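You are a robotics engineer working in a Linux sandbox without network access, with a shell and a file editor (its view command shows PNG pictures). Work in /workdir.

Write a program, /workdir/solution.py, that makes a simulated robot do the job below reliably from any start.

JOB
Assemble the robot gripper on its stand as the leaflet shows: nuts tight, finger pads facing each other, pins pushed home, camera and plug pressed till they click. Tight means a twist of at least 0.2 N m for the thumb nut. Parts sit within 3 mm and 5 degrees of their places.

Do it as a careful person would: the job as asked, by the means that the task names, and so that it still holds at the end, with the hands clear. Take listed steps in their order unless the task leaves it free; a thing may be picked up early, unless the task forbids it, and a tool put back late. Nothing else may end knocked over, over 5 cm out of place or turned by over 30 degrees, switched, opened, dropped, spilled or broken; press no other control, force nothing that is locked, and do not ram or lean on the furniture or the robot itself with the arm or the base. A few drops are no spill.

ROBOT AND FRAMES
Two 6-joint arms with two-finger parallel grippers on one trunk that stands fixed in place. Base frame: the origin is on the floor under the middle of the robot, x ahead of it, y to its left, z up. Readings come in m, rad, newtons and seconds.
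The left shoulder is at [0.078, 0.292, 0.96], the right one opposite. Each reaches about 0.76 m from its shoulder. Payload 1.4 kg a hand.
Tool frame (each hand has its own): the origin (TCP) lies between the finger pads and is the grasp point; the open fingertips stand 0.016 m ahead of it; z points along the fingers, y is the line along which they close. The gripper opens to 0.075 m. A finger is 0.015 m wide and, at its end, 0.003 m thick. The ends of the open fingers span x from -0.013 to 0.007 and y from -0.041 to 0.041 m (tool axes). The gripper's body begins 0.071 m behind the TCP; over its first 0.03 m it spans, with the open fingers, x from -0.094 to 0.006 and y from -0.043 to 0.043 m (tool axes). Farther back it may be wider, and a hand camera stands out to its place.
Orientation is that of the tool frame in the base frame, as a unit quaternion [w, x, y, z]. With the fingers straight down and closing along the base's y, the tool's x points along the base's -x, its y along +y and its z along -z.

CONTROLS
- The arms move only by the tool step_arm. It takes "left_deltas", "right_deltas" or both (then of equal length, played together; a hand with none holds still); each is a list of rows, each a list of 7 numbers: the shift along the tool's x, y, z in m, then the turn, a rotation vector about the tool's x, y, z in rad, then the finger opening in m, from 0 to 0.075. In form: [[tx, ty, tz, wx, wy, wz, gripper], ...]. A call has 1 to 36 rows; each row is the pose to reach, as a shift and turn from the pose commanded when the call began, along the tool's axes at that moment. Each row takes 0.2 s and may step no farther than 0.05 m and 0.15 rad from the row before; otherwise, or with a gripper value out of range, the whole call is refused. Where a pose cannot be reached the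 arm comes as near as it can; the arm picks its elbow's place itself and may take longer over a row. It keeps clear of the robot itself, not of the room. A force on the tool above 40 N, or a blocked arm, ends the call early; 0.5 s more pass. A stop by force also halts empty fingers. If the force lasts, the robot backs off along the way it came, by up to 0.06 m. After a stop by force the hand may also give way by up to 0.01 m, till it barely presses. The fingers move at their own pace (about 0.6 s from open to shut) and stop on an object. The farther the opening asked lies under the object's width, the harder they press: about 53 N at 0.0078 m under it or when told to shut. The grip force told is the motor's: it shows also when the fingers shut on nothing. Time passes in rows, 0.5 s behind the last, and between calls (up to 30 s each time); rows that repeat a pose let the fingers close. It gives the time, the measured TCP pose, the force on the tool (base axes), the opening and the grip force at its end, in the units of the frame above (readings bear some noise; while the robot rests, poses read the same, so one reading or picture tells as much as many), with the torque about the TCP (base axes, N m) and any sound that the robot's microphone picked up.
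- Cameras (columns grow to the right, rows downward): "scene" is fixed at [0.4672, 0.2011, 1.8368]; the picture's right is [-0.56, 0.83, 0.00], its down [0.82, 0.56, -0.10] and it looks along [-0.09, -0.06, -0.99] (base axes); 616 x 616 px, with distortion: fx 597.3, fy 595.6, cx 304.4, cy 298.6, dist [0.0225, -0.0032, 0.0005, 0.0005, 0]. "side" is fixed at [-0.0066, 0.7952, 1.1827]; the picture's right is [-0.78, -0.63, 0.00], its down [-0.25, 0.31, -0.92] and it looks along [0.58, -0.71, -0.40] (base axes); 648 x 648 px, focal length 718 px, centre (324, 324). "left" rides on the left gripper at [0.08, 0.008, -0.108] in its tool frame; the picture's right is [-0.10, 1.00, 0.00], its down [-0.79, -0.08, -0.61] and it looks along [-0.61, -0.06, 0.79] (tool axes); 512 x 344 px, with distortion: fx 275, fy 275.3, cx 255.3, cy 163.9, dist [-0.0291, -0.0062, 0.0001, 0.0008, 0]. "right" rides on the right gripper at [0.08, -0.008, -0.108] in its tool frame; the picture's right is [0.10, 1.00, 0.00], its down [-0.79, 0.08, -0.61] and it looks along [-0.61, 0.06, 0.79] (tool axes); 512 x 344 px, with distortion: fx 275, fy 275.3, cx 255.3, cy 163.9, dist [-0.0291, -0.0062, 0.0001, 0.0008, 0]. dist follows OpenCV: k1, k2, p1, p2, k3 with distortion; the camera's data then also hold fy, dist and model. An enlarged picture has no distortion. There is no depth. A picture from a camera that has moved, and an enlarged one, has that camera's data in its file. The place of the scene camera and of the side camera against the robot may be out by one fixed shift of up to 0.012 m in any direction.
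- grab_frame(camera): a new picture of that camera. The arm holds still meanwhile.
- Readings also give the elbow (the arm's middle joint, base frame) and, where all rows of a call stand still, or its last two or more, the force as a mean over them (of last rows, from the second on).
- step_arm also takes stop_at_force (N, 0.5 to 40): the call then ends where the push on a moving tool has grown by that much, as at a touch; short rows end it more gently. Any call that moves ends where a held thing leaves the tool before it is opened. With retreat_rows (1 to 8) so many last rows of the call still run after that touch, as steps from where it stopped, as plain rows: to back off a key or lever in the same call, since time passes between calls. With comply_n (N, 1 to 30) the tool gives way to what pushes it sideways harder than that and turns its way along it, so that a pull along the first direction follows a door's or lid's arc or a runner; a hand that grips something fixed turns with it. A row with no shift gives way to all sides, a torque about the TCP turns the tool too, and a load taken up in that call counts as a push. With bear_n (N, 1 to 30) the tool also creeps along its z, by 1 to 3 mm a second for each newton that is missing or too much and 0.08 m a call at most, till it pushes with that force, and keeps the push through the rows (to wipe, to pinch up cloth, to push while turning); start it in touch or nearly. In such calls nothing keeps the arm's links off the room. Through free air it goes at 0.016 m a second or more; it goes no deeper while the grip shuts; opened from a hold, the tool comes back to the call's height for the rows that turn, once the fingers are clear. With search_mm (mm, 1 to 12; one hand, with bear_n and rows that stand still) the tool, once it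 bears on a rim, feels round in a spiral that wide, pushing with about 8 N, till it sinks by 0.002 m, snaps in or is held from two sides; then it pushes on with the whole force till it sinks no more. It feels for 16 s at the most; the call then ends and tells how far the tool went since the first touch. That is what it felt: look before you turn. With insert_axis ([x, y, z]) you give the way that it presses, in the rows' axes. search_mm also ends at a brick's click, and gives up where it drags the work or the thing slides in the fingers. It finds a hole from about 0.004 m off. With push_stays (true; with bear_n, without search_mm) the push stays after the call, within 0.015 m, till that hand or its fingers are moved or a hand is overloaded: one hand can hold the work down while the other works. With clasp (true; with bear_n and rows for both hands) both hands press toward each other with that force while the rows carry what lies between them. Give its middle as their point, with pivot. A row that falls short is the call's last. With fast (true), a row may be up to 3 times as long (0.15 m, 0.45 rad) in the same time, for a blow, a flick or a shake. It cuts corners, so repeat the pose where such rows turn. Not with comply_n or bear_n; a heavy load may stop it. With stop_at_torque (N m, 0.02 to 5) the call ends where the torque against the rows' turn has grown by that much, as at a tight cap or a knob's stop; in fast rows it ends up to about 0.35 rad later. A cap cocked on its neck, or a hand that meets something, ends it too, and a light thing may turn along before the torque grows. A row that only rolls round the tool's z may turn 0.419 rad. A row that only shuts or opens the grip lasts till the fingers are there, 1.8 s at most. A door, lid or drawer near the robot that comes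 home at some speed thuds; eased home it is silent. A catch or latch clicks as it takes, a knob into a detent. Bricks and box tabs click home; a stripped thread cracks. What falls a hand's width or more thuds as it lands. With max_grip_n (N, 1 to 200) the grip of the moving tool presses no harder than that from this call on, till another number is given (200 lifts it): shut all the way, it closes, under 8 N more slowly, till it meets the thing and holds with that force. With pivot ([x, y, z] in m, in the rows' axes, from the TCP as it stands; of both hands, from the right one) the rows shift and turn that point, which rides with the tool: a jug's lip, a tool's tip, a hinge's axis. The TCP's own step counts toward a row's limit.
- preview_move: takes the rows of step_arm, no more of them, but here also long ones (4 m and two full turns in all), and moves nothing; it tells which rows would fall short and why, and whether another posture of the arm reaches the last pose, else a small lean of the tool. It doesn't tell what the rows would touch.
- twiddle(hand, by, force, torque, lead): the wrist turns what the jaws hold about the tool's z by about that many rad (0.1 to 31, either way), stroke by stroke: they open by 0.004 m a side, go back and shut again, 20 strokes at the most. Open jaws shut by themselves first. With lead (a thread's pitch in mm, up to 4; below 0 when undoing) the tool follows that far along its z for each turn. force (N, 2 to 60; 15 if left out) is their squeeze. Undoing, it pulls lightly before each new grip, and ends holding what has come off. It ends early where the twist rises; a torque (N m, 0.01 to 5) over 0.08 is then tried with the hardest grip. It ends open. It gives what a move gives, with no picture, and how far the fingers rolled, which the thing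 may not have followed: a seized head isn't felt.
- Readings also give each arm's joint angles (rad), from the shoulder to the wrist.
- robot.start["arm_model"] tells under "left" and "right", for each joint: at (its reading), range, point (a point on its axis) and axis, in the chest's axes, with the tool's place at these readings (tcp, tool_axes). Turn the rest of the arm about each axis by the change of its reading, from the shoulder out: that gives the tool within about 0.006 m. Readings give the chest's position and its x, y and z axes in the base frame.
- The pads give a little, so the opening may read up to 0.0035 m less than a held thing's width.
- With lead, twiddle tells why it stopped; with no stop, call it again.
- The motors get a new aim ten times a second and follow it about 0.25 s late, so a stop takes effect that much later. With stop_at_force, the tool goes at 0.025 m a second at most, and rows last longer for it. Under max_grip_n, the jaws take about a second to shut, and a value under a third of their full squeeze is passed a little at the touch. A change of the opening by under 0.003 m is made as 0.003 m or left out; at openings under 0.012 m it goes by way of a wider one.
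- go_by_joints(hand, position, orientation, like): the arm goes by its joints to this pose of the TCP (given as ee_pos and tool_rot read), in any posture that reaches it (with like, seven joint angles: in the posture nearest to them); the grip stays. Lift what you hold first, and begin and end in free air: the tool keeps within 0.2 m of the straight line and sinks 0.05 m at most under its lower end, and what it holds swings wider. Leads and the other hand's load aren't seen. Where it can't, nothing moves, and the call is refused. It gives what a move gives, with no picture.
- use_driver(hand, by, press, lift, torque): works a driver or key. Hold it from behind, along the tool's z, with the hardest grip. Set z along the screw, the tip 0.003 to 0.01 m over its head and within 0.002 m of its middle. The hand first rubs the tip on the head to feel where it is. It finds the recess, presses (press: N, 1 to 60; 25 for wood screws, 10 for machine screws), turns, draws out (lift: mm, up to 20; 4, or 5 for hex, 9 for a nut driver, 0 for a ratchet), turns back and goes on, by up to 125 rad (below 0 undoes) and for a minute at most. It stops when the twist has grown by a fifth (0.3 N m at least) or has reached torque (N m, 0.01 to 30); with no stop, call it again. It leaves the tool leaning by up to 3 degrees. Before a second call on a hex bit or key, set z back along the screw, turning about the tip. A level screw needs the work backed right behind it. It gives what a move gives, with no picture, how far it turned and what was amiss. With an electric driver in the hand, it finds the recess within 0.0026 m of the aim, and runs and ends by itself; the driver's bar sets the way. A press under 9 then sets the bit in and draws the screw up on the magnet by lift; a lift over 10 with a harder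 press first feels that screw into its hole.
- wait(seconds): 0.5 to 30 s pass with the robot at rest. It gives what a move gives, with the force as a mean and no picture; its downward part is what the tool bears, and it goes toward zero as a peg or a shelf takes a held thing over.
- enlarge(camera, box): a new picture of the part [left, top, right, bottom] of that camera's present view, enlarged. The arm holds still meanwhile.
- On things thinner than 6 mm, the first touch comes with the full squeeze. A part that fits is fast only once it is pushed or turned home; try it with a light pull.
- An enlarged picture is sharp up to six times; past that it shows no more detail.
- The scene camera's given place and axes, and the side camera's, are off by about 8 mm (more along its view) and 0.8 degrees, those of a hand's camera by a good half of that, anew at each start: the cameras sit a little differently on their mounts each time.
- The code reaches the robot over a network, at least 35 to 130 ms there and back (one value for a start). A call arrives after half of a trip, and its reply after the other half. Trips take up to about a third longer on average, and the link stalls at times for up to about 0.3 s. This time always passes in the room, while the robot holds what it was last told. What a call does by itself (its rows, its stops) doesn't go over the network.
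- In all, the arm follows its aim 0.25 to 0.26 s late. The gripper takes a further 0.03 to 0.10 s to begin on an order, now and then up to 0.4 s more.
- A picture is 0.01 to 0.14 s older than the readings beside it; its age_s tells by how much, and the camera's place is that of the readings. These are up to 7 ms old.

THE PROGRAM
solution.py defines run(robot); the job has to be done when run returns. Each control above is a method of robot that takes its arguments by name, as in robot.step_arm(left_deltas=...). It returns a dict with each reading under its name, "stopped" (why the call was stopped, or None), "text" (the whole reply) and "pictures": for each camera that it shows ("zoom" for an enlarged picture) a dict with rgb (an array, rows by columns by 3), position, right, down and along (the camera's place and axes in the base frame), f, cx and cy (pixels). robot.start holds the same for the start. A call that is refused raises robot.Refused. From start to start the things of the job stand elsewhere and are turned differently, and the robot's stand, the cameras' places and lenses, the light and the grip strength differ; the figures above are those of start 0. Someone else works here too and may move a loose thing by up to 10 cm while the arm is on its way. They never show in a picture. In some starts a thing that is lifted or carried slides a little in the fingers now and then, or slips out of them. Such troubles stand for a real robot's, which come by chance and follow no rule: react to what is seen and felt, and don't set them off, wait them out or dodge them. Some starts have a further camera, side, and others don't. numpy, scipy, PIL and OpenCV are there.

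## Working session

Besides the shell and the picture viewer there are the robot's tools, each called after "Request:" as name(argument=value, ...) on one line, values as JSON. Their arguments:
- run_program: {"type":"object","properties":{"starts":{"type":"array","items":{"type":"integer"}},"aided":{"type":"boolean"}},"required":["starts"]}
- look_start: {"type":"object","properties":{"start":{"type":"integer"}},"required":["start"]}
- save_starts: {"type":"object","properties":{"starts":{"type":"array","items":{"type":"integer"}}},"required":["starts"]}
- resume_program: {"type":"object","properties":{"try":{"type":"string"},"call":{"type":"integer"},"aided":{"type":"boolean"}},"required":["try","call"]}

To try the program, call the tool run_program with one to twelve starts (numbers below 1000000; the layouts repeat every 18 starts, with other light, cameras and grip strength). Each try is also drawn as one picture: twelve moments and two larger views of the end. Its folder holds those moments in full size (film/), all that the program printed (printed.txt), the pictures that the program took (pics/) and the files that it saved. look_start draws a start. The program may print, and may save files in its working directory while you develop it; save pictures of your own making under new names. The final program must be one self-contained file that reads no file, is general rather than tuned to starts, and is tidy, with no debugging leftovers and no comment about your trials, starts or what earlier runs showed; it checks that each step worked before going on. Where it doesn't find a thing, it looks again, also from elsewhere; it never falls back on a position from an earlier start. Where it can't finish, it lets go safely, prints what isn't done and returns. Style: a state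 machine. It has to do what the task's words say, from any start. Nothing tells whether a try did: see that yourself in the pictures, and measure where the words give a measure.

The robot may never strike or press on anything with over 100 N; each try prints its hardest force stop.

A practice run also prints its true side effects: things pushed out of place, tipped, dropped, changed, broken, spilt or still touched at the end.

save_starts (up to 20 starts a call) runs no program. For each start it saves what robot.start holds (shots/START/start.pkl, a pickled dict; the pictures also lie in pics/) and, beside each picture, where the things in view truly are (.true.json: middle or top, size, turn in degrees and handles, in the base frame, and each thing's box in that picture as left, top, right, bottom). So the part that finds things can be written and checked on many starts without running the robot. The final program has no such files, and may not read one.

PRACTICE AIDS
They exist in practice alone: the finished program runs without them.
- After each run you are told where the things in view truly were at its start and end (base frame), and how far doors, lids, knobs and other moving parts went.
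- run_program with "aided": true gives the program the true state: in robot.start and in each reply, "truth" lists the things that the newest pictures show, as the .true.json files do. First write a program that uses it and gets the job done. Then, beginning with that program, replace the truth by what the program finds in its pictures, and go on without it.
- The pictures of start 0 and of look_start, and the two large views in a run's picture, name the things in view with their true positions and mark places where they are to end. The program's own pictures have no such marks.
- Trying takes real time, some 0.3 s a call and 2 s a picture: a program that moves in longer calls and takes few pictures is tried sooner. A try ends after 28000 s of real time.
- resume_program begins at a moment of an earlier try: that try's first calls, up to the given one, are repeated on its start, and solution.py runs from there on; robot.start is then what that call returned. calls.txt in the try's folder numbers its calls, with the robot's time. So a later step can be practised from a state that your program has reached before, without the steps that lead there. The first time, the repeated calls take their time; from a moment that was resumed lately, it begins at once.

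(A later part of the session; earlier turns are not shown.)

```bash
cd /workdir; cat src/j_world.py
```

```text
# ---------------------------------------------------------------- seeing and keeping clear

SEEN, SURE = 0.33, 0.15


class Thing(Frame):
    """A part or a fixture. `trust` adds up how well the pictures bore it out."""

    def __init__(self, belief, kind, T):
        super().__init__(belief, None, T, spread(0.05, 0.05))
        self.kind, self.shape = kind, kind.shape
        self.fitted, self.trust = False, 0.0
        self.settled = self.explained = np.zeros(3)

    @property
    def middle(self):
        return apply(self.T, self.kind.middle)

    @property
    def rise(self):
        """How high the thing that bears it is; 0 on the bench."""
        height = apply(self.T, self.shape.cloud)[:, 2].min() - BENCH
        return height * (height > 4 * MM)


def in_jaws(local, size):
    """The covariance of a held thing's pose, which the jaws fix only along the line in which they close."""
    A = adjoint(inv(local))
    return A @ spread([size, 0.25, size], [0.3, 1.2 * size, 0.3]) @ A.T


class Ghost:
    """The room that a part is going to take."""

    def __init__(self, kind, T):
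        self.kind, self.shape, self.T, self.middle = kind, kind.shape, T, apply(T, kind.middle)


class Eye:
    """A camera. It keeps a few of its pictures until an arm moves."""

    def __init__(self, robot, name, frame, hand=None):
        self.robot, self.name, self.frame, self.hand = robot, name, frame, hand
        self.lens = Picture(robot.start["pictures"][name])
        self.table = self.lens.table
        self.kept, self.kept_at = [], None

    def box_round(self, uv):
        """The part of the view to enlarge so as to show some pixels; None if that is about the whole."""
        size = self.lens.size
        low, high = uv.min(0).clip(0, size), uv.max(0).clip(0, size)
        share = max(((high - low + 12) / size).max(), 1 / 6)
        if share > 0.8:
            return None
        low = ((low + high - share * size) / 2).clip(0, size * (1 - share))
        return [int(v) for v in (*low, *np.minimum(low + share * size + 1, size))]

    def shoot(self, box):
        reply = self.robot.enlarge(camera=self.name, box=box) if box else self.robot.grab_frame(camera=self.name)
        picture = Picture(reply["pictures"]["zoom" if box else self.name])
        if self.hand:
            self.hand.read(picture.told @ inv(self.hand.mount))
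        self.kept = self.kept[:1] + self.kept[1:][-3:] + [picture]
        return picture


class World:
    """What the robot knows, and its ways to learn more."""

    def __init__(self, robot):
        self.belief = Belief()
        self.hands = [Hand(robot, name, self.belief) for name in ("left", "right")]
        self.eyes = {hand: Eye(robot, hand.name, hand.camera, hand) for hand in self.hands}
        told = Picture(robot.start["pictures"]["scene"]).told
        self.scene = Eye(robot, "scene", Frame(self.belief, None, told, spread([9, 9, 15], 0.8)))
        self.things, self.stand, self.room = [], None, None

    def blockers(self, eye, but=None):
        """The solids that may hide something from an eye, in its frame."""
        into = inv(eye.frame.T)
        solids = [solid for thing in self.things if thing is not but for solid in moved(thing.shape.solids, into @ thing.T)]
        if eye.hand:
            return solids + moved(GRIPPER.solids(eye.hand.opening)[3:], into @ eye.hand.tool.T)
        return solids + [solid for hand in self.hands for solid in moved(hand.solids(), into)]

    def picture(self, eye, X=None, margin=0.0):
        """A picture of the whole view, or one enlarged round the points X with a margin (m)."""
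        moves = sum(hand.moves for hand in self.hands)
        if eye.kept_at != moves:
            eye.kept, eye.kept_at = [], moves
        box, C = None, eye.lens.ray(np.array([(0, 0), eye.lens.size - 1]))
        if X is not None:
            C = apply(inv(eye.frame.T), X)
            C = np.vstack([C + margin * np.array([1, 1, 0]), C - margin * np.array([1, 1, 0])])
            C = C[C[:, 2] > 0.02]
            uv = eye.lens.pixels(C)
            if not eye.lens.inside(uv).any():
                return None
            box, C = eye.box_round(uv), C[eye.lens.inside(uv)]
        wanted = eye.lens.f * (eye.lens.size[0] / (box[2] - box[0]) if box else 1)
        for picture in eye.kept:
            if picture.f > 0.7 * wanted and picture.inside(picture.pixels(C), -1).all():
                return picture
        picture = eye.shoot(box)
        self._tint(eye, picture)
        return picture

    def _tint(self, eye, picture):
        """Read the bench top's tints where it should show."""
        camera = eye.frame.T
        uv = np.stack(np.meshgrid(*[np.linspace(5, n - 6, 26) for n in picture.size]), -1).reshape(-1, 2)
        spots = on_plane(picture, camera, uv, BENCH)
        X = apply(inv(camera), spots)
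        bare = self.room.seen_bare(spots) if self.room else np.linalg.norm(spots[:, :2] - [0.45, 0], axis=1) < 0.35
        picture.table = eye.table
        picture.read_table(uv[bare][~hidden(X[bare], np.zeros(3), self.blockers(eye), None, 3 * MM)])
        eye.table = picture.table

    def fit(self, eye, frame, shape, blockers):
        """Fit a shape where it is believed to be, in a picture enlarged to suit."""
        margin = 3 * math.sqrt(np.linalg.eigvalsh(frame.doubt(eye.frame)[:3, :3])[-1]) + 3 * MM
        picture = self.picture(eye, apply(frame.T, shape.rows[::5, :3]), margin)
        if picture is None:
            return None
        return Fit(picture, shape, frame.seen_from(eye.frame)[0], frame.doubt(eye.frame), blockers)

    def _hiding(self, eye, thing):
        """The solids in front of a thing, or None if too little of it can show."""
        M = thing.seen_from(eye.frame)[0]
        blockers = in_the_way(self.blockers(eye, thing), apply(M, thing.kind.middle), thing.kind.radius + 0.02)
        sight = Sight(eye.lens, thing.shape, M, blockers, 0.5)
        return blockers if len(sight.X) * sight.length > 0.8 * thing.kind.radius else None

    def take_bearings(self, eye):
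        """Place a hand's camera roughly by where the things show in its whole view."""
        picture = self.picture(eye)
        for thing in sorted(self.things, key=lambda t: -t.kind.radius * (1 + (t.kind is BRACKET))):
            blockers = self._hiding(eye, thing)
            if blockers is not None:
                fit = Fit(picture, thing.shape, thing.seen_from(eye.frame)[0], thing.doubt(eye.frame), blockers)
                if fit.merit > 0.3 and fit.sight.framed > 0.6:
                    self.belief.learn(thing, eye.frame, fit.M, *fit.place_only())

    def watch(self, eye, thing):
        """Look at a thing and learn from it. Returns how well it showed (0 to 1), or nan if it can't show there."""
        blockers = self._hiding(eye, thing)
        fit = None if blockers is None else self.fit(eye, thing, thing.shape, blockers)
        if fit is None or not fit.shown:
            return math.nan
        if eye.hand and thing is not eye.hand.held and fit.merit < 0.4:
            slack = spread(1.2, 0.1)
            wider = Fit(fit.picture, thing.shape, thing.seen_from(eye.frame)[0], thing.doubt(eye.frame) + slack, blockers)
            if wider.merit > max(fit.merit + 0.17, 0.38):
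                log('wider', f'{fit.merit:.2f} {wider.merit:.2f}', off(fit.M, wider.M))
                eye.hand.play.loosen(slack)
                fit = wider
        if fit.surprise > 25 and fit.merit > 0.35 and not thing.fitted and not thing.parent:
            thing.loosen(at_rest(thing.kind, thing.T, 4, 4, 1, 1))
            fit = self.fit(eye, thing, thing.shape, blockers)
        merit = fit.merit if fit.surprise < 30 else 0.0
        if merit > 0.35:
            self.belief.learn(thing, eye.frame, fit.M, fit.H, fit.g)
        thing.trust += (merit - 0.42) * min(fit.shown / (3 * thing.kind.radius), 1) * (1 if eye.hand else 0.3)
        return merit

    def examine(self, eye, thing):
        """Watch a loose thing, after trying whether it lies, or sits in the jaws, otherwise than believed."""
        kind, blockers = thing.kind, self._hiding(eye, thing)
        picture = None if blockers is None else self.picture(eye, apply(thing.T, thing.shape.cloud), 0.012)
        if picture is None:
            return math.nan
        if thing is eye.hand.held:
            thing.loosen(in_jaws(thing.local, 0.3))
        fit = Fit(picture, thing.shape, thing.seen_from(eye.frame)[0], thing.doubt(eye.frame), blockers)
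        merit = fit.merit * (fit.surprise < 30)
        rival = None
        if thing is not eye.hand.held:
            rival = hunt(picture, eye.frame.T, kind, thing.middle, 15, self.blockers(eye, thing), True, thing.rise)
            if rival and rival.merit > max(merit + 0.07, 0.35) and self.vacant(kind, eye.frame.T @ rival.M, thing):
                self.lay(thing, eye.frame.T @ rival.M)
        elif merit < 0.42:
            starts = [turned(EY * turn * DEG, EZ * 0.008) @ thing.local for turn in range(-20, 21, 4)]
            rival = max((Fit(picture, thing.shape, inv(eye.frame.local) @ local, in_jaws(local, 3), blockers)
                         for local in starts), key=lambda entry: entry.merit * entry.shown * (1 - 10 * apart(entry.M, fit.M)))
            if rival.merit > 0.35 and rival.merit * rival.shown > 1.35 * merit * fit.shown + 5 * MM:
                thing.loosen(in_jaws(thing.local, 5))
                self.belief.learn(thing, eye.frame, rival.M, rival.H, rival.g)
        log('examine', kind.name, f'{fit.merit:.2f} sur {fit.surprise:.0f}', rival and f'{rival.merit:.2f} {off(fit.M, rival.M)}')
        merit = self.watch(eye, thing)
        if kind is NUT and merit > 0.25 and self._upturned(eye, thing, picture, blockers):
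            lift = apply(thing.T, thing.shape.cloud)[:, 2].min() - apply(thing.T @ OVER, thing.shape.cloud)[:, 2].min()
            if thing.parent:
                thing.shift_by(OVER)
            else:
                self.lay(thing, pose(EZ * lift) @ thing.T @ OVER)
            return self.watch(eye, thing)
        return merit

    @staticmethod
    def _upturned(eye, nut, picture, blockers):
        """Whether the ring of a nut's collar tells that the other end shows than is believed."""
        M = nut.seen_from(eye.frame)[0]
        facing = -unit(apply(M, NUT.middle)) @ M[:3, 2]
        ring = Fit(picture, COLLAR, M if facing > 0 else M @ OVER, spread([0.5, 0.5, 0.8], 0.5), blockers)
        log('ring', round(facing, 2), round(ring.support, 2), round(ring.shown / MM))
        return abs(facing) > 0.6 and ring.shown > 0.04 and (ring.support > 0.42) == (facing > 0)

    def watch_jaws(self, hand):
        """The jaws' outline tells how the camera sits on the hand."""
        fit = self.fit(self.eyes[hand], hand.tool, GRIPPER.outline(hand.opening), [])
        if fit.support > 0.4 and fit.surprise < 30:
            self.belief.learn(hand.tool, hand.camera, fit.M, fit.H, fit.g)
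        return fit.support

    def candidates(self, eye, kinds, count, near=None, thorough=False, rise=0.0, but=None):
        """Resting things of some kinds that an eye sees and that are not known yet: (merit, kind, pose), best first."""
        whole, camera, found = self.picture(eye), eye.frame.T, []
        blockers = self.blockers(eye, but)

        def region(X):
            reach = np.min([np.linalg.norm((X - hand.kinematics.foot)[..., :2], axis=-1) for hand in self.hands], 0)
            return ((reach < 0.78) & (self.room.on_bench(X, 0.002) if self.room else X[..., 0] > 0.25)
                    & (near is None or np.linalg.norm((X - near)[..., :2], axis=-1) < 0.16))

        for kind in kinds:
            reach = max(0.6 * kind.radius, 0.015)
            spots = likely_spots(whole, camera, kind, region, rise)
            spots = spots[~hidden(apply(inv(camera), spots), np.zeros(3), blockers, None, 0.0)]
            if self.room and len(spots):
                spots = spots[self.room.distances(spots)[0] > -0.025]
            for spot in spots[:count]:
                picture = self.picture(eye, spot[None], 1.2 * kind.radius + reach)
                fit = picture and hunt(picture, camera, kind, spot, reach / MM, blockers, thorough, rise)
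                if fit and fit.merit > 0.33 and fit.shown > 1.2 * kind.radius and (not rise or self.borne(kind, camera @ fit.M)):
                    found.append((fit.merit * math.sqrt(fit.sight.framed), kind, camera @ fit.M))
        found.sort(key=lambda entry: -entry[0])
        best = []
        for merit, kind, T in found:
            if self.vacant(kind, T, but, -np.inf) and not any(overlap(kind, T, other, U) for _, other, U in best):
                best.append((merit, kind, T))
        return best

    def vacant(self, kind, T, but, trust=SURE):
        """Whether a thing would take up no room of another that is trusted so far."""
        return not any(overlap(kind, T, other.kind, other.T) for other in self.things if other is not but and other.trust > trust)

    def borne(self, kind, T):
        """Whether a thing would touch a bigger one with its foot."""
        X = apply(T, kind.shape.cloud)
        foot = X[X[:, 2] < X[:, 2].min() + 2 * MM]
        return any(other.shape.distance(apply(inv(other.T), foot)).min() < 3 * MM + 0.1 * (foot[0, 2] - BENCH)
                   for other in self.things if other.kind.radius > 0.9 * kind.radius and other.kind is not kind)

    def lay(self, thing, T):
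        """Believe no more than that a thing rests about at T: flat if that is nearly so, and maybe on another thing."""
        kind, flat = thing.kind, laid_flat(thing.kind, T)
        if apart(flat, T) > 3.5 * MM:
            return thing.reset(None, T, at_rest(kind, T, 15, 5, 5, 5))
        return thing.reset(None, flat, at_rest(kind, flat, 15, 5, 6 if self.borne(kind, flat) else 0.4, 0.5))

    def add(self, eye, kind, T):
        thing = Thing(self.belief, kind, T)
        self.lay(thing, T)
        self.things.append(thing)
        self.watch(eye, thing)
        thing.trust = min(thing.trust, 0.1)
        return thing

    def clearance(self, X, radii, but=None, within=0.03, ghosts=()):
        """For rows of balls: each row's least distance to hard things, to piles and to the bench top."""
        flat = X.reshape(-1, 3)
        hard, piles = self.room.distances(flat)
        hard = np.minimum(hard, to_trunk(flat))
        low, high = flat.min(0) - 0.09, flat.max(0) + 0.09
        reach = np.broadcast_to(radii, X.shape[:-1]).ravel() + within
        for thing in (*self.things, *ghosts):
            middle, radius = thing.middle, thing.kind.radius
            if thing is not but and (middle + radius > low).all() and (middle - radius < high).all():
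                near = np.flatnonzero(((flat - middle) ** 2).sum(1) < (radius + reach) ** 2)
                hard[near] = np.minimum(hard[near], thing.shape.distance(apply(inv(thing.T), flat[near])))
        return [(d.reshape(X.shape[:-1]) - radii).min(-1) for d in (hard, piles, flat[:, 2] - BENCH)]


def to_trunk(X):
    """How far points are from the slab that carries the arms and from the arms' feet."""
    x, y, z = X[:, 0], np.abs(X[:, 1]), X[:, 2]
    slab = np.maximum(np.maximum(x - 0.16, y - 0.45), z - 0.89)
    return np.minimum(slab, np.maximum(np.hypot(x - 0.06, y - 0.3) - 0.06, z - 0.99))


def overlap(kind, T, other, U):
    """Whether two things would take up the same room."""
    if kind.radius > other.radius:
        kind, T, other, U = other, U, kind, T
    X = apply(inv(U) @ T, kind.middle + 0.7 * (kind.shape.cloud - kind.middle))
    return (other.shape.distance(X) < 0).mean() > 0.1
```

```bash
cd /workdir; cat src/e_parts.py src/l_steps.py src/g_fit.py
```

```text
# ---------------------------------------------------------------- the parts

BENCH = 0.72
FRONT = rot(EX * math.pi / 2)


class Kind:
    """One kind of part: its shape, the axes that can point up at rest, and where it can be gripped.

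    `spin` tells how many turns about its z leave it looking the same (0: it is round). A grip is the closing
    axis, the width there (mm), the middle of the grip (mm) and how much less it is liked.
    """

    def __init__(self, name, shape, colour, count, spin, rests, rare_rests=(), grips=(), set_downs=()):
        self.name, self.shape, self.colour, self.count, self.spin = name, shape, colour, count, spin
        self.rests, self.rare_rests, self.grips = list(rests), list(rare_rests), list(grips)
        self.set_downs = list(set_downs or rests)
        low, high = shape.cloud.min(0), shape.cloud.max(0)
        self.middle, self.size = (low + high) / 2, high - low
        self.radius = np.linalg.norm(self.size) / 2

    def resting(self, up, yaw, spot):
        """The pose on the bench with the axis `up` upward and the middle over `spot`."""
        tip = np.cross(up, EZ)
        R = rot(EZ * yaw) @ rot(unit(tip) * math.acos(up[2]) if tip.any() else EX * math.acos(up[2]))
        middle = R @ self.middle
        return pose([spot[0] - middle[0], spot[1] - middle[1], BENCH - (self.shape.cloud @ R[2]).min()], R)

    def twins(self):
        """The turns about its z that change nothing."""
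        count = self.spin or 24
        return [turned(EZ * 2 * math.pi * k / count) for k in range(count)]


PLATE = dict(ends=(0.3, 1), creases=(0, 1, 0))


def stand_shape():
    shape = Shape(1.5).box((110, 80, 6), (0, 0, 3), BLACK, fillet=0.8, ends=(0.5, 1))
    for x, y in ((1, 1), (1, -1), (-1, 1), (-1, -1)):
        shape.hole(7.5, (46.2 * x, 31 * y, 6.2), METAL, dark_inside=False)
    shape.rod(57.5, 6, 25, BLACK, ends=(0, 0.5))
    shape.box((140, 43.8, 9.8), (0, 0, 36.9), METAL, fillet=0.6, ends=(0.6, 1), creases=(0, 0.6, 0))
    for x in (-57, 57):
        shape.rod(5.8, 41.8, 83.7, METAL, at=(x, 0), fillet=1.2, ends=(0, 1))
    return shape


def spacer_shape():
    shape = Shape(1.5).box((140, 44, 12), (0, 0, 6), WHITE, 6.4, 0.4, **PLATE)
    return shape.hole(6, (-57, 0, 11.2), WHITE).hole(6, (57, 0, 11.2), WHITE)


def bracket_shape():
    shape = Shape(1.5).box((140, 44, 10), (0, 0, 5), BLUE, 6.4, 0.6, ends=(0.6, 1), creases=(0, 0.4, 0))
    shape.hole(7.6, (-57, 0, 10), BLUE).hole(7.6, (57, 0, 10), BLUE)
    shape.box((51.4, 54.7, 10), (0, -48.35, 5), BLUE, ends=(0.6, 1), creases=(0, 0.4, 0))
    return shape.mark((26, 16), (0, -56, 10), BLUE)


def body_shape():
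    shape = Shape(1.5).box((140, 44, 7.7), (0, 0, 3.85), BLACK, 6.2, 0.6)
    shape.hole(7.4, (-57, 0, 7.7), BLACK).hole(7.4, (57, 0, 7.7), BLACK)
    shape.box((57.6, 44, 42), (0, 0, 25), BLACK, fillet=3.8, ends=(0, 1))
    shape.patch((44.6, 20.7), (0, -22.1, 26.6), WHITE, FRONT).patch((44.6, 20.7), (0, 22.1, 26.6), WHITE, FRONT.T)
    for x in (-17, 17):
        shape.box((20.1, 29.9, 20), (x, 0, 56), METAL, fillet=0.3, creases=(0, 0.4, 0.3))
        shape.mark((10.4, 14.6), (x, 0, 66), METAL)
        shape.hole(4.8, (x, -15, 57.1), METAL, R=FRONT).hole(4.8, (x, 15, 57.1), METAL, R=FRONT.T)
    return shape


def nut_shape():
    shape = Shape().rod(20, 0, 5, BRASS, ends=(0.5, 0), creases=(0.6, 0, 0)).hole(8, (0, 0, 0), BRASS, R=FRONT @ FRONT)
    return shape.rod(25.8, 5, 26, BRASS, ends=(0.5, 1), creases=(0.6, 0.6, 0)).hole(6.6, (0, 0, 26), BRASS)


def finger_shape():
    shape = Shape().box((9.8, 14, 20), (0, 0, 10), METAL, fillet=0.6, ends=(1, 0), creases=(0.2, 0, 0.2))
    shape.hole(5.8, (0, -7, 10), METAL, R=FRONT).hole(5.8, (0, 7, 10), METAL, R=FRONT.T)
    shape.box((13.8, 18.1, 48.4), (0, 0, 44.2), METAL, fillet=1.2, creases=(0.1, 0.5, 0.2))
    return shape.box((4, 16.3, 27), (7.9, 0, 53.5), BLUE, fillet=0.8)


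def pin_shape():
    return Shape().box((15, 15, 22), (0, 0, 41), RED, fillet=2.5).rod(5, 0, 30, METAL, fillet=0.8, ends=(1, 0))


def camera_shape():
    shape = Shape().box((24.2, 14.2, 9), (0, 0, -4.5), BLACK, fillet=1.0, ends=(1, 0))
    shape.box((52.1, 32.1, 26), (0, 0, 13), YELLOW, 4, 1.2).hole(12.2, (15, 0, 26), YELLOW)
    return shape.rod(20, 26, 30.8, BLACK, at=(-11, 0), fillet=0.6)


def plug_shape():
    shape = Shape().rod(9.9, 0, 8.5, METAL, fillet=0.8, ends=(1, 0)).rod(14.8, 8.5, 19.4, METAL, fillet=0.3)
    return shape.rod(14.2, 19.4, 32.9, ORANGE, fillet=3.2, ends=(0, 1))


def tray_shape():
    shape = Shape(1.5).box((170, 44, 12), (0, 0, 6), WHITE, 4, 0.6, **PLATE).mark((26, 16), (36, 0, 12), WHITE)
    return shape.mark((11.5, 15.5), (-66, 0, 12), WHITE).mark((11.5, 15.5), (-22, 0, 12), WHITE)


def holder_shape():
    return Shape().box((28, 28, 10), (0, 0, 5), WHITE, 4, **PLATE).hole(10.7, (0, 0, 10), WHITE)


STAND = Kind("stand", stand_shape(), METAL, 1, 2, [EZ])
TRAY = Kind("tray", tray_shape(), WHITE, 1, 1, [EZ])
HOLDER = Kind("holder", holder_shape(), WHITE, 1, 4, [EZ])
SPACER = Kind("spacer plate", spacer_shape(), WHITE, 1, 2, [EZ], [EY], [(EY, 44, (x, 0, 6), x / 40) for x in (0, 25, 47)])
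BRACKET = Kind("camera bracket", bracket_shape(), BLUE, 1, 1, [EZ], [],
               [(EY, 44, (x, 0, 5), abs(x) / 15 - 2.6) for x in (-47, -40, 40, 47)] + [(EX, 52, (0, y, 5), 0.5) for y in (-38, -45)])
BODY = Kind("gripper body", body_shape(), BLACK, 1, 2, [EZ], [EY],
            [(EY, 44, (0, 0, 34), 0), (EX, 58, (0, 0, 34), 0.2)])
NUT = Kind("thumb nut", nut_shape(), BRASS, 2, 0, [EZ], [-EZ, EY], [(EX, 26, (0, 0, 16), 0)], [EZ, EY])
FINGER = Kind("padded finger", finger_shape(), BLUE, 2, 1, [EZ, EY, -EY, EX], [-EZ, -EX],
              [(EY, 18, (0, 0, 56), 0), (EX, 17, (1.5, 0, 57), 0.2)], [EZ, EY, -EY])
PIN = Kind("lock pin", pin_shape(), RED, 2, 4, [EY], [-EZ], [(EX, 15, (0, 0, 43), 0), (EZ, 52, (0, 0, 26), 3)])
CAMERA = Kind("wrist camera", camera_shape(), YELLOW, 1, 1, [EY, -EY], [EZ, EX, -EX],
              [(EX, 52, (0, 0, 13), 0), (EY, 32, (0, 0, 14), 0), (EZ, 40, (-7, 0, 11), 3)], [EY, -EY, EZ])
PLUG = Kind("link plug", plug_shape(), ORANGE, 1, 0, [EY], [EZ, -EZ],
            [(EX, 14.5, (0, 0, 22), 0), (EZ, 33, (0, 0, 16.5), 4)], [EY, EZ])
COLLAR = Shape().rod(20, 30.9, 31, METAL, ends=(0, 1), creases=(0, 1, 0))
OVER = turned(EX * math.pi, EZ * 15.5 * MM)
LOOKALIKES = [[BRACKET], [BODY], [TRAY, SPACER], [CAMERA], [PIN], [HOLDER, NUT], [PLUG], [FINGER]]


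# ---------------------------------------------------------------- the leaflet

THREAD, PITCH, TIGHT = 6.2 * MM, 1 * MM, 0.3


class Step:
    """One part of the leaflet: its seat on a host (mm), how deep it goes in along its own z, and how hard (N).

    It is home when it is seen to stand out by less than `slack` (mm). `turns` are the ends of a stroke that screws
    it on; `clicks` counts the joints that have clicked once it is in.
    """

    def __init__(self, kind, host, at, depth, push, R=None, slack=1.5, turns=(), clicks=0):
        self.kind, self.host, self.seat = kind, host, pose(np.array(at) * MM, R)
        self.depth, self.lead, self.push, self.slack = depth * MM, min(depth / 3, 5) * MM, push, slack * MM
        self.turns, self.clicks = turns, clicks
        self.thing, self.out, self.tight, self.home, self.tries = None, self.depth, False, False, 0

    @property
    def done(self):
        return self.thing is not None and self.thing.fitted

    def goal(self, out=0.0):
        return (self.host.thing.T if self.host.done else self.host.goal()) @ self.seat @ pose(EZ * out)

    def place(self):
        poses = [self.goal() @ twin for twin in self.kind.twins()]
        return Place(poses, poses[0][:3, 2] * (self.depth + 8 * MM), self.turns, self.push)


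def leaflet():
    stand = Step(STAND, None, (0, 0, 0), 0, 0)
    spacer = Step(SPACER, stand, (0, 0, 41.8), 42, 8, slack=3)
    bracket = Step(BRACKET, stand, (0, 0, 53.8), 30, 8, slack=3)
    body = Step(BODY, stand, (0, 0, 63.8), 20, 8, slack=3)
    nuts = [Step(NUT, stand, (x, 0, 71.5), 12, 4, turns=(-0.45, 0.45)) for x in (-57, 57)]
    fingers = [Step(FINGER, body, (x, 0, 46.2), 20, 8, rot(EZ * math.pi * (x > 0))) for x in (-17, 17)]
    pins = [Step(PIN, body, (x, 15, 57.1), 30, 11, FRONT, slack=1.8) for x in (-17, 17)]
    camera = Step(CAMERA, bracket, (0, -56, 10), 9, 28, clicks=1)
    plug = Step(PLUG, camera, (15, 0, 18), 9.2, 24, clicks=2)
    return [stand, spacer, bracket, body, *nuts, *fingers, *pins, camera, plug]


# ---------------------------------------------------------------- fitting a shape to a picture

def coarseness(radius, reach=0):
    """How far to shrink a picture to look for a thing of this radius within this reach (pixels)."""
    need = max(radius / 20, reach / BORDER)
    return next((shrink for shrink in (1, 2, 3, 4, 6, 8, 12) if shrink >= need), 16)


def slide(picture, shape, M, S, blockers, shrink):
    """The best score that sliding the shape over the picture finds, given the covariance S of M, and its pose."""
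    sight = Sight(picture, shape, M, blockers, 1.5 * shrink)
    if len(sight.X) < 8:
        return 0.0, M
    A = sight.motion(M).mean(0)
    C = A @ S @ A.T + np.eye(2) * shrink ** 2 / 4
    reach = int(min(3 * math.sqrt(np.linalg.eigvalsh(C)[1]) / shrink + 1, BORDER))
    shifts = np.stack(np.meshgrid(*[np.arange(-reach, reach + 1) * shrink] * 2), -1)
    scores = shift_scores(picture, sight.probes(M, shrink), reach, shrink)
    scores = scores - 0.025 * (shifts @ np.linalg.inv(C) * shifts).sum(-1)
    best = np.unravel_index(scores.argmax(), scores.shape)
    return float(scores[best]), nudge(M, S @ A.T @ np.linalg.solve(C, shifts[best]))


class Fit:
    """A shape fitted to a picture, from its expected pose M in the camera's frame and the covariance S of that.

    `support` is the share of its edges that were found, `likeness` tells how well its colours fit, `shown` is the
    length of the edges that should show (m) and `surprise` the squared distance from M in deviations.
    """

    def __init__(self, picture, shape, M, S, blockers=(), begin=None):
        self.picture, self.M = picture, M if begin is None else begin
        self.support = self.likeness = self.surprise = self.merit = 0.0
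        self.H, self.g = np.zeros((6, 6)), np.zeros(6)
        S = S + spread(0.02, 0.02)
        sight = self.sight = Sight(picture, shape, self.M, blockers)
        self.shown = len(sight.X) * sight.length
        if len(sight.X) < 10:
            self.shown = 0.0
            return
        radius = np.linalg.norm(np.ptp(sight.X, axis=0)) / 2
        finest = max(1.2, 0.3 * MM * sight.scale)
        width = 2.0 * coarseness(radius * sight.scale)
        if begin is None:
            B = sight.motion(M)
            wobble = math.sqrt(((B @ S) * B).sum() / len(B))
            if wobble > 2 * finest:
                self.M = self._rough(shape, S, blockers, B, coarseness(radius * sight.scale, 2 * wobble))
            width = min(width, 1.5 * wobble)
        prior = np.linalg.inv(S)
        while True:
            width = max(width, finest)
            sight = self.sight = Sight(picture, shape, self.M, blockers)
            sight.look(self.M, 2.5 * width)
            for _ in range(3):
                H, g = sight.equations(self.M, width)
                self.M = nudge(self.M, np.linalg.solve(H + prior, g - prior @ difference(M, self.M)))
            if width == finest:
                break
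            width /= 2
        if len(sight.X) < 10:
            self.shown = 0.0
            return
        H, g = sight.equations(self.M, width)
        self.H, self.g = self._tempered(H, g, radius)
        self.support, self.likeness = sight.support(self.M, 1.3 * width), sight.likeness(self.M)
        self.shown = len(sight.X) * sight.length
        self.surprise = float(difference(M, self.M) @ np.linalg.solve(S + self.bias, difference(M, self.M)))
        self.merit = self.support * (0.4 + 0.6 * self.likeness)

    def place_only(self):
        """Normal equations that tell no more than where in the picture the shape is."""
        A = self.sight.motion(self.M).mean(0)
        blur = 1.5 + 0.02 * np.linalg.norm(np.ptp(self.sight.X, axis=0)) * self.sight.scale
        return A.T @ A / blur ** 2, np.zeros(6)

    def _rough(self, shape, S, blockers, B, shrink):
        """Slide the shape over the picture, for several values of its most doubtful other motion."""
        A = B.mean(0)
        rest = S - S @ A.T @ np.linalg.solve(A @ S @ A.T + np.eye(2), A @ S)
        sizes, ways = np.linalg.eig(rest @ np.einsum("nij,nik->jk", B, B) / len(B))
        way, size = ways[:, sizes.real.argmax()].real, math.sqrt(max(sizes.real.max(), 1e-9))
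        way = way * size / math.sqrt(((B @ way) ** 2).sum() / len(B))
        count = min(int(size / shrink + 0.3), 5)
        tries = []
        for k in np.linspace(-2, 2, 2 * count + 1) if count else [0]:
            score, M = slide(self.picture, shape, nudge(self.M, k * way), S, blockers, shrink)
            tries.append((score - 0.025 * k * k, M))
        return max(tries, key=lambda entry: entry[0])[1]

    def _tempered(self, H, g, radius):
        """Edges are never seen quite where they are, however many samples agree."""
        blur = 0.06 * MM + 0.15 / self.sight.scale
        middle = self.sight.X.mean(0)
        view = middle - self.sight.eye
        bias = np.zeros((6, 6))
        bias[:3, :3] = np.eye(3) * blur ** 2 + np.outer(view, view) * ((blur / radius) ** 2 + 0.001 ** 2)
        bias[3:, 3:] = np.eye(3) * ((1.5 * blur / radius) ** 2 + 0.001 ** 2)
        A = adjoint(pose(middle))
        self.bias = A @ bias @ A.T
        soften = np.linalg.inv(np.eye(6) + H @ self.bias)
        return soften @ H, soften @ g


def at_rest(kind, T, shift, turn, rise=0.2, tilt=0.3):
    """The covariance of a pose T that is doubtful along the bench (mm, degrees) and far less so out of it."""
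    A = adjoint(inv(T) @ pose(apply(T, kind.middle)))
    return A @ spread([shift, shift, rise], [tilt, tilt, turn]) @ A.T


def laid_flat(kind, T):
    """The pose at rest on the bench that is nearest to T."""
    up = max(kind.rests + kind.rare_rests, key=lambda axis: axis @ T[2, :3])
    turn = T[:3, :3] @ kind.resting(up, 0, (0, 0))[:3, :3].T
    return kind.resting(up, heading(turn[:, 0]), apply(T, kind.middle))


def hunt(picture, camera, kind, spot, reach, blockers, thorough=False, rise=0.0):
    """The best fit of a resting thing of this kind within about `reach` mm of a spot; `camera` is the camera's pose.

    A thorough hunt also tries the rarer ways to rest, and whether the thing leans on something.
    """
    blockers = in_the_way(blockers, apply(inv(camera), spot), kind.radius + reach * MM)
    camera = pose(-EZ * rise) @ camera
    shrink = coarseness(kind.radius * picture.f / np.linalg.norm(camera[:3, 3] - [*spot[:2], BENCH]) * 1.2)
    tries = []
    for up in kind.rests + kind.rare_rests * thorough:
        upright = abs(up[2]) == 1
        count = 1 if upright and kind.spin == 0 else 30 // (kind.spin if upright else 1)
        for yaw in np.arange(count) * 12 * DEG:
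            T = kind.resting(up, yaw, spot)
            score, M = slide(picture, kind.shape, inv(camera) @ T, at_rest(kind, T, reach / 2, 0.1), blockers, shrink)
            tries.append((score, laid_flat(kind, camera @ M)))
    tries.sort(key=lambda entry: -entry[0])

    def fit(T, *doubt):
        return Fit(picture, kind.shape, inv(camera) @ T, at_rest(kind, T, 6, 12, *doubt), blockers, inv(camera) @ T)

    tried = []
    for score, T in tries:
        if len(tried) < 4 + 2 * thorough and score > 0.7 * tries[0][0] > 0:
            tried += [T] * all(angle(inv(T) @ other) > 20 * DEG for other in tried)
    fits = sorted((fit(T, 0.8, 0.5) for T in tried), key=lambda entry: -entry.merit)
    if thorough and fits and fits[0].merit < 0.6:
        for T in [camera @ flat.M for flat in fits[:3]]:
            for tilt in (0 * EX, EX, -EX, EY, -EY):
                leaning = fit(turned(tilt * 14 * DEG, apply(T, kind.middle)) @ T, 5, 8)
                fits += [leaning] * (leaning.merit > fits[0].merit + 0.1)
    return max(fits, key=lambda entry: entry.merit, default=None)


def on_plane(picture, camera, uv, height):
    """Where the rays of some pixels meet a level plane; those that don't are sent far away."""
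    rays = picture.ray(uv) @ camera[:3, :3].T
    return camera[:3, 3] + rays * (height - camera[2, 3]) / np.minimum(rays[..., 2:], -0.05)


def likely_spots(picture, camera, kind, region, rise):
    """Spots where something of this kind's size and colour stands out, best first; `region` tells where to look."""
    scale = picture.f / max((camera[2, 3] - BENCH) / max(-camera[2, 2], 0.5), 0.05)
    size = np.sort(kind.size)[1] * scale * (0.3 if kind.radius > 0.05 else 0.25)
    maps = picture.maps(1)[:, BORDER:-BORDER, BORDER:-BORDER]
    height = apply(kind.resting(kind.rests[0], 0, (0, 0)), kind.middle)[2] + rise
    spots = on_plane(picture, camera, np.stack(np.meshgrid(*map(np.arange, picture.size)), -1), height)
    hue = {WHITE: 0.3, METAL: 0.3, BLACK: 1.5}.get(kind.colour, 2.5)
    mixed = ((1 - maps[TABLE] + hue * maps[kind.colour]) / (1 + hue) * region(spots)).astype(np.float32)
    response = cv2.GaussianBlur(mixed, (0, 0), size) - cv2.GaussianBlur(mixed, (0, 0), 2.5 * size)
    response *= cv2.GaussianBlur(maps[TABLE], (0, 0), 0.03 * scale) > 0.12
    peaks = (response == cv2.dilate(response, np.ones((2 * int(2 * size) + 3,) * 2))) & (response > 0.03)
    return spots[peaks][np.argsort(-response[peaks])]
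```

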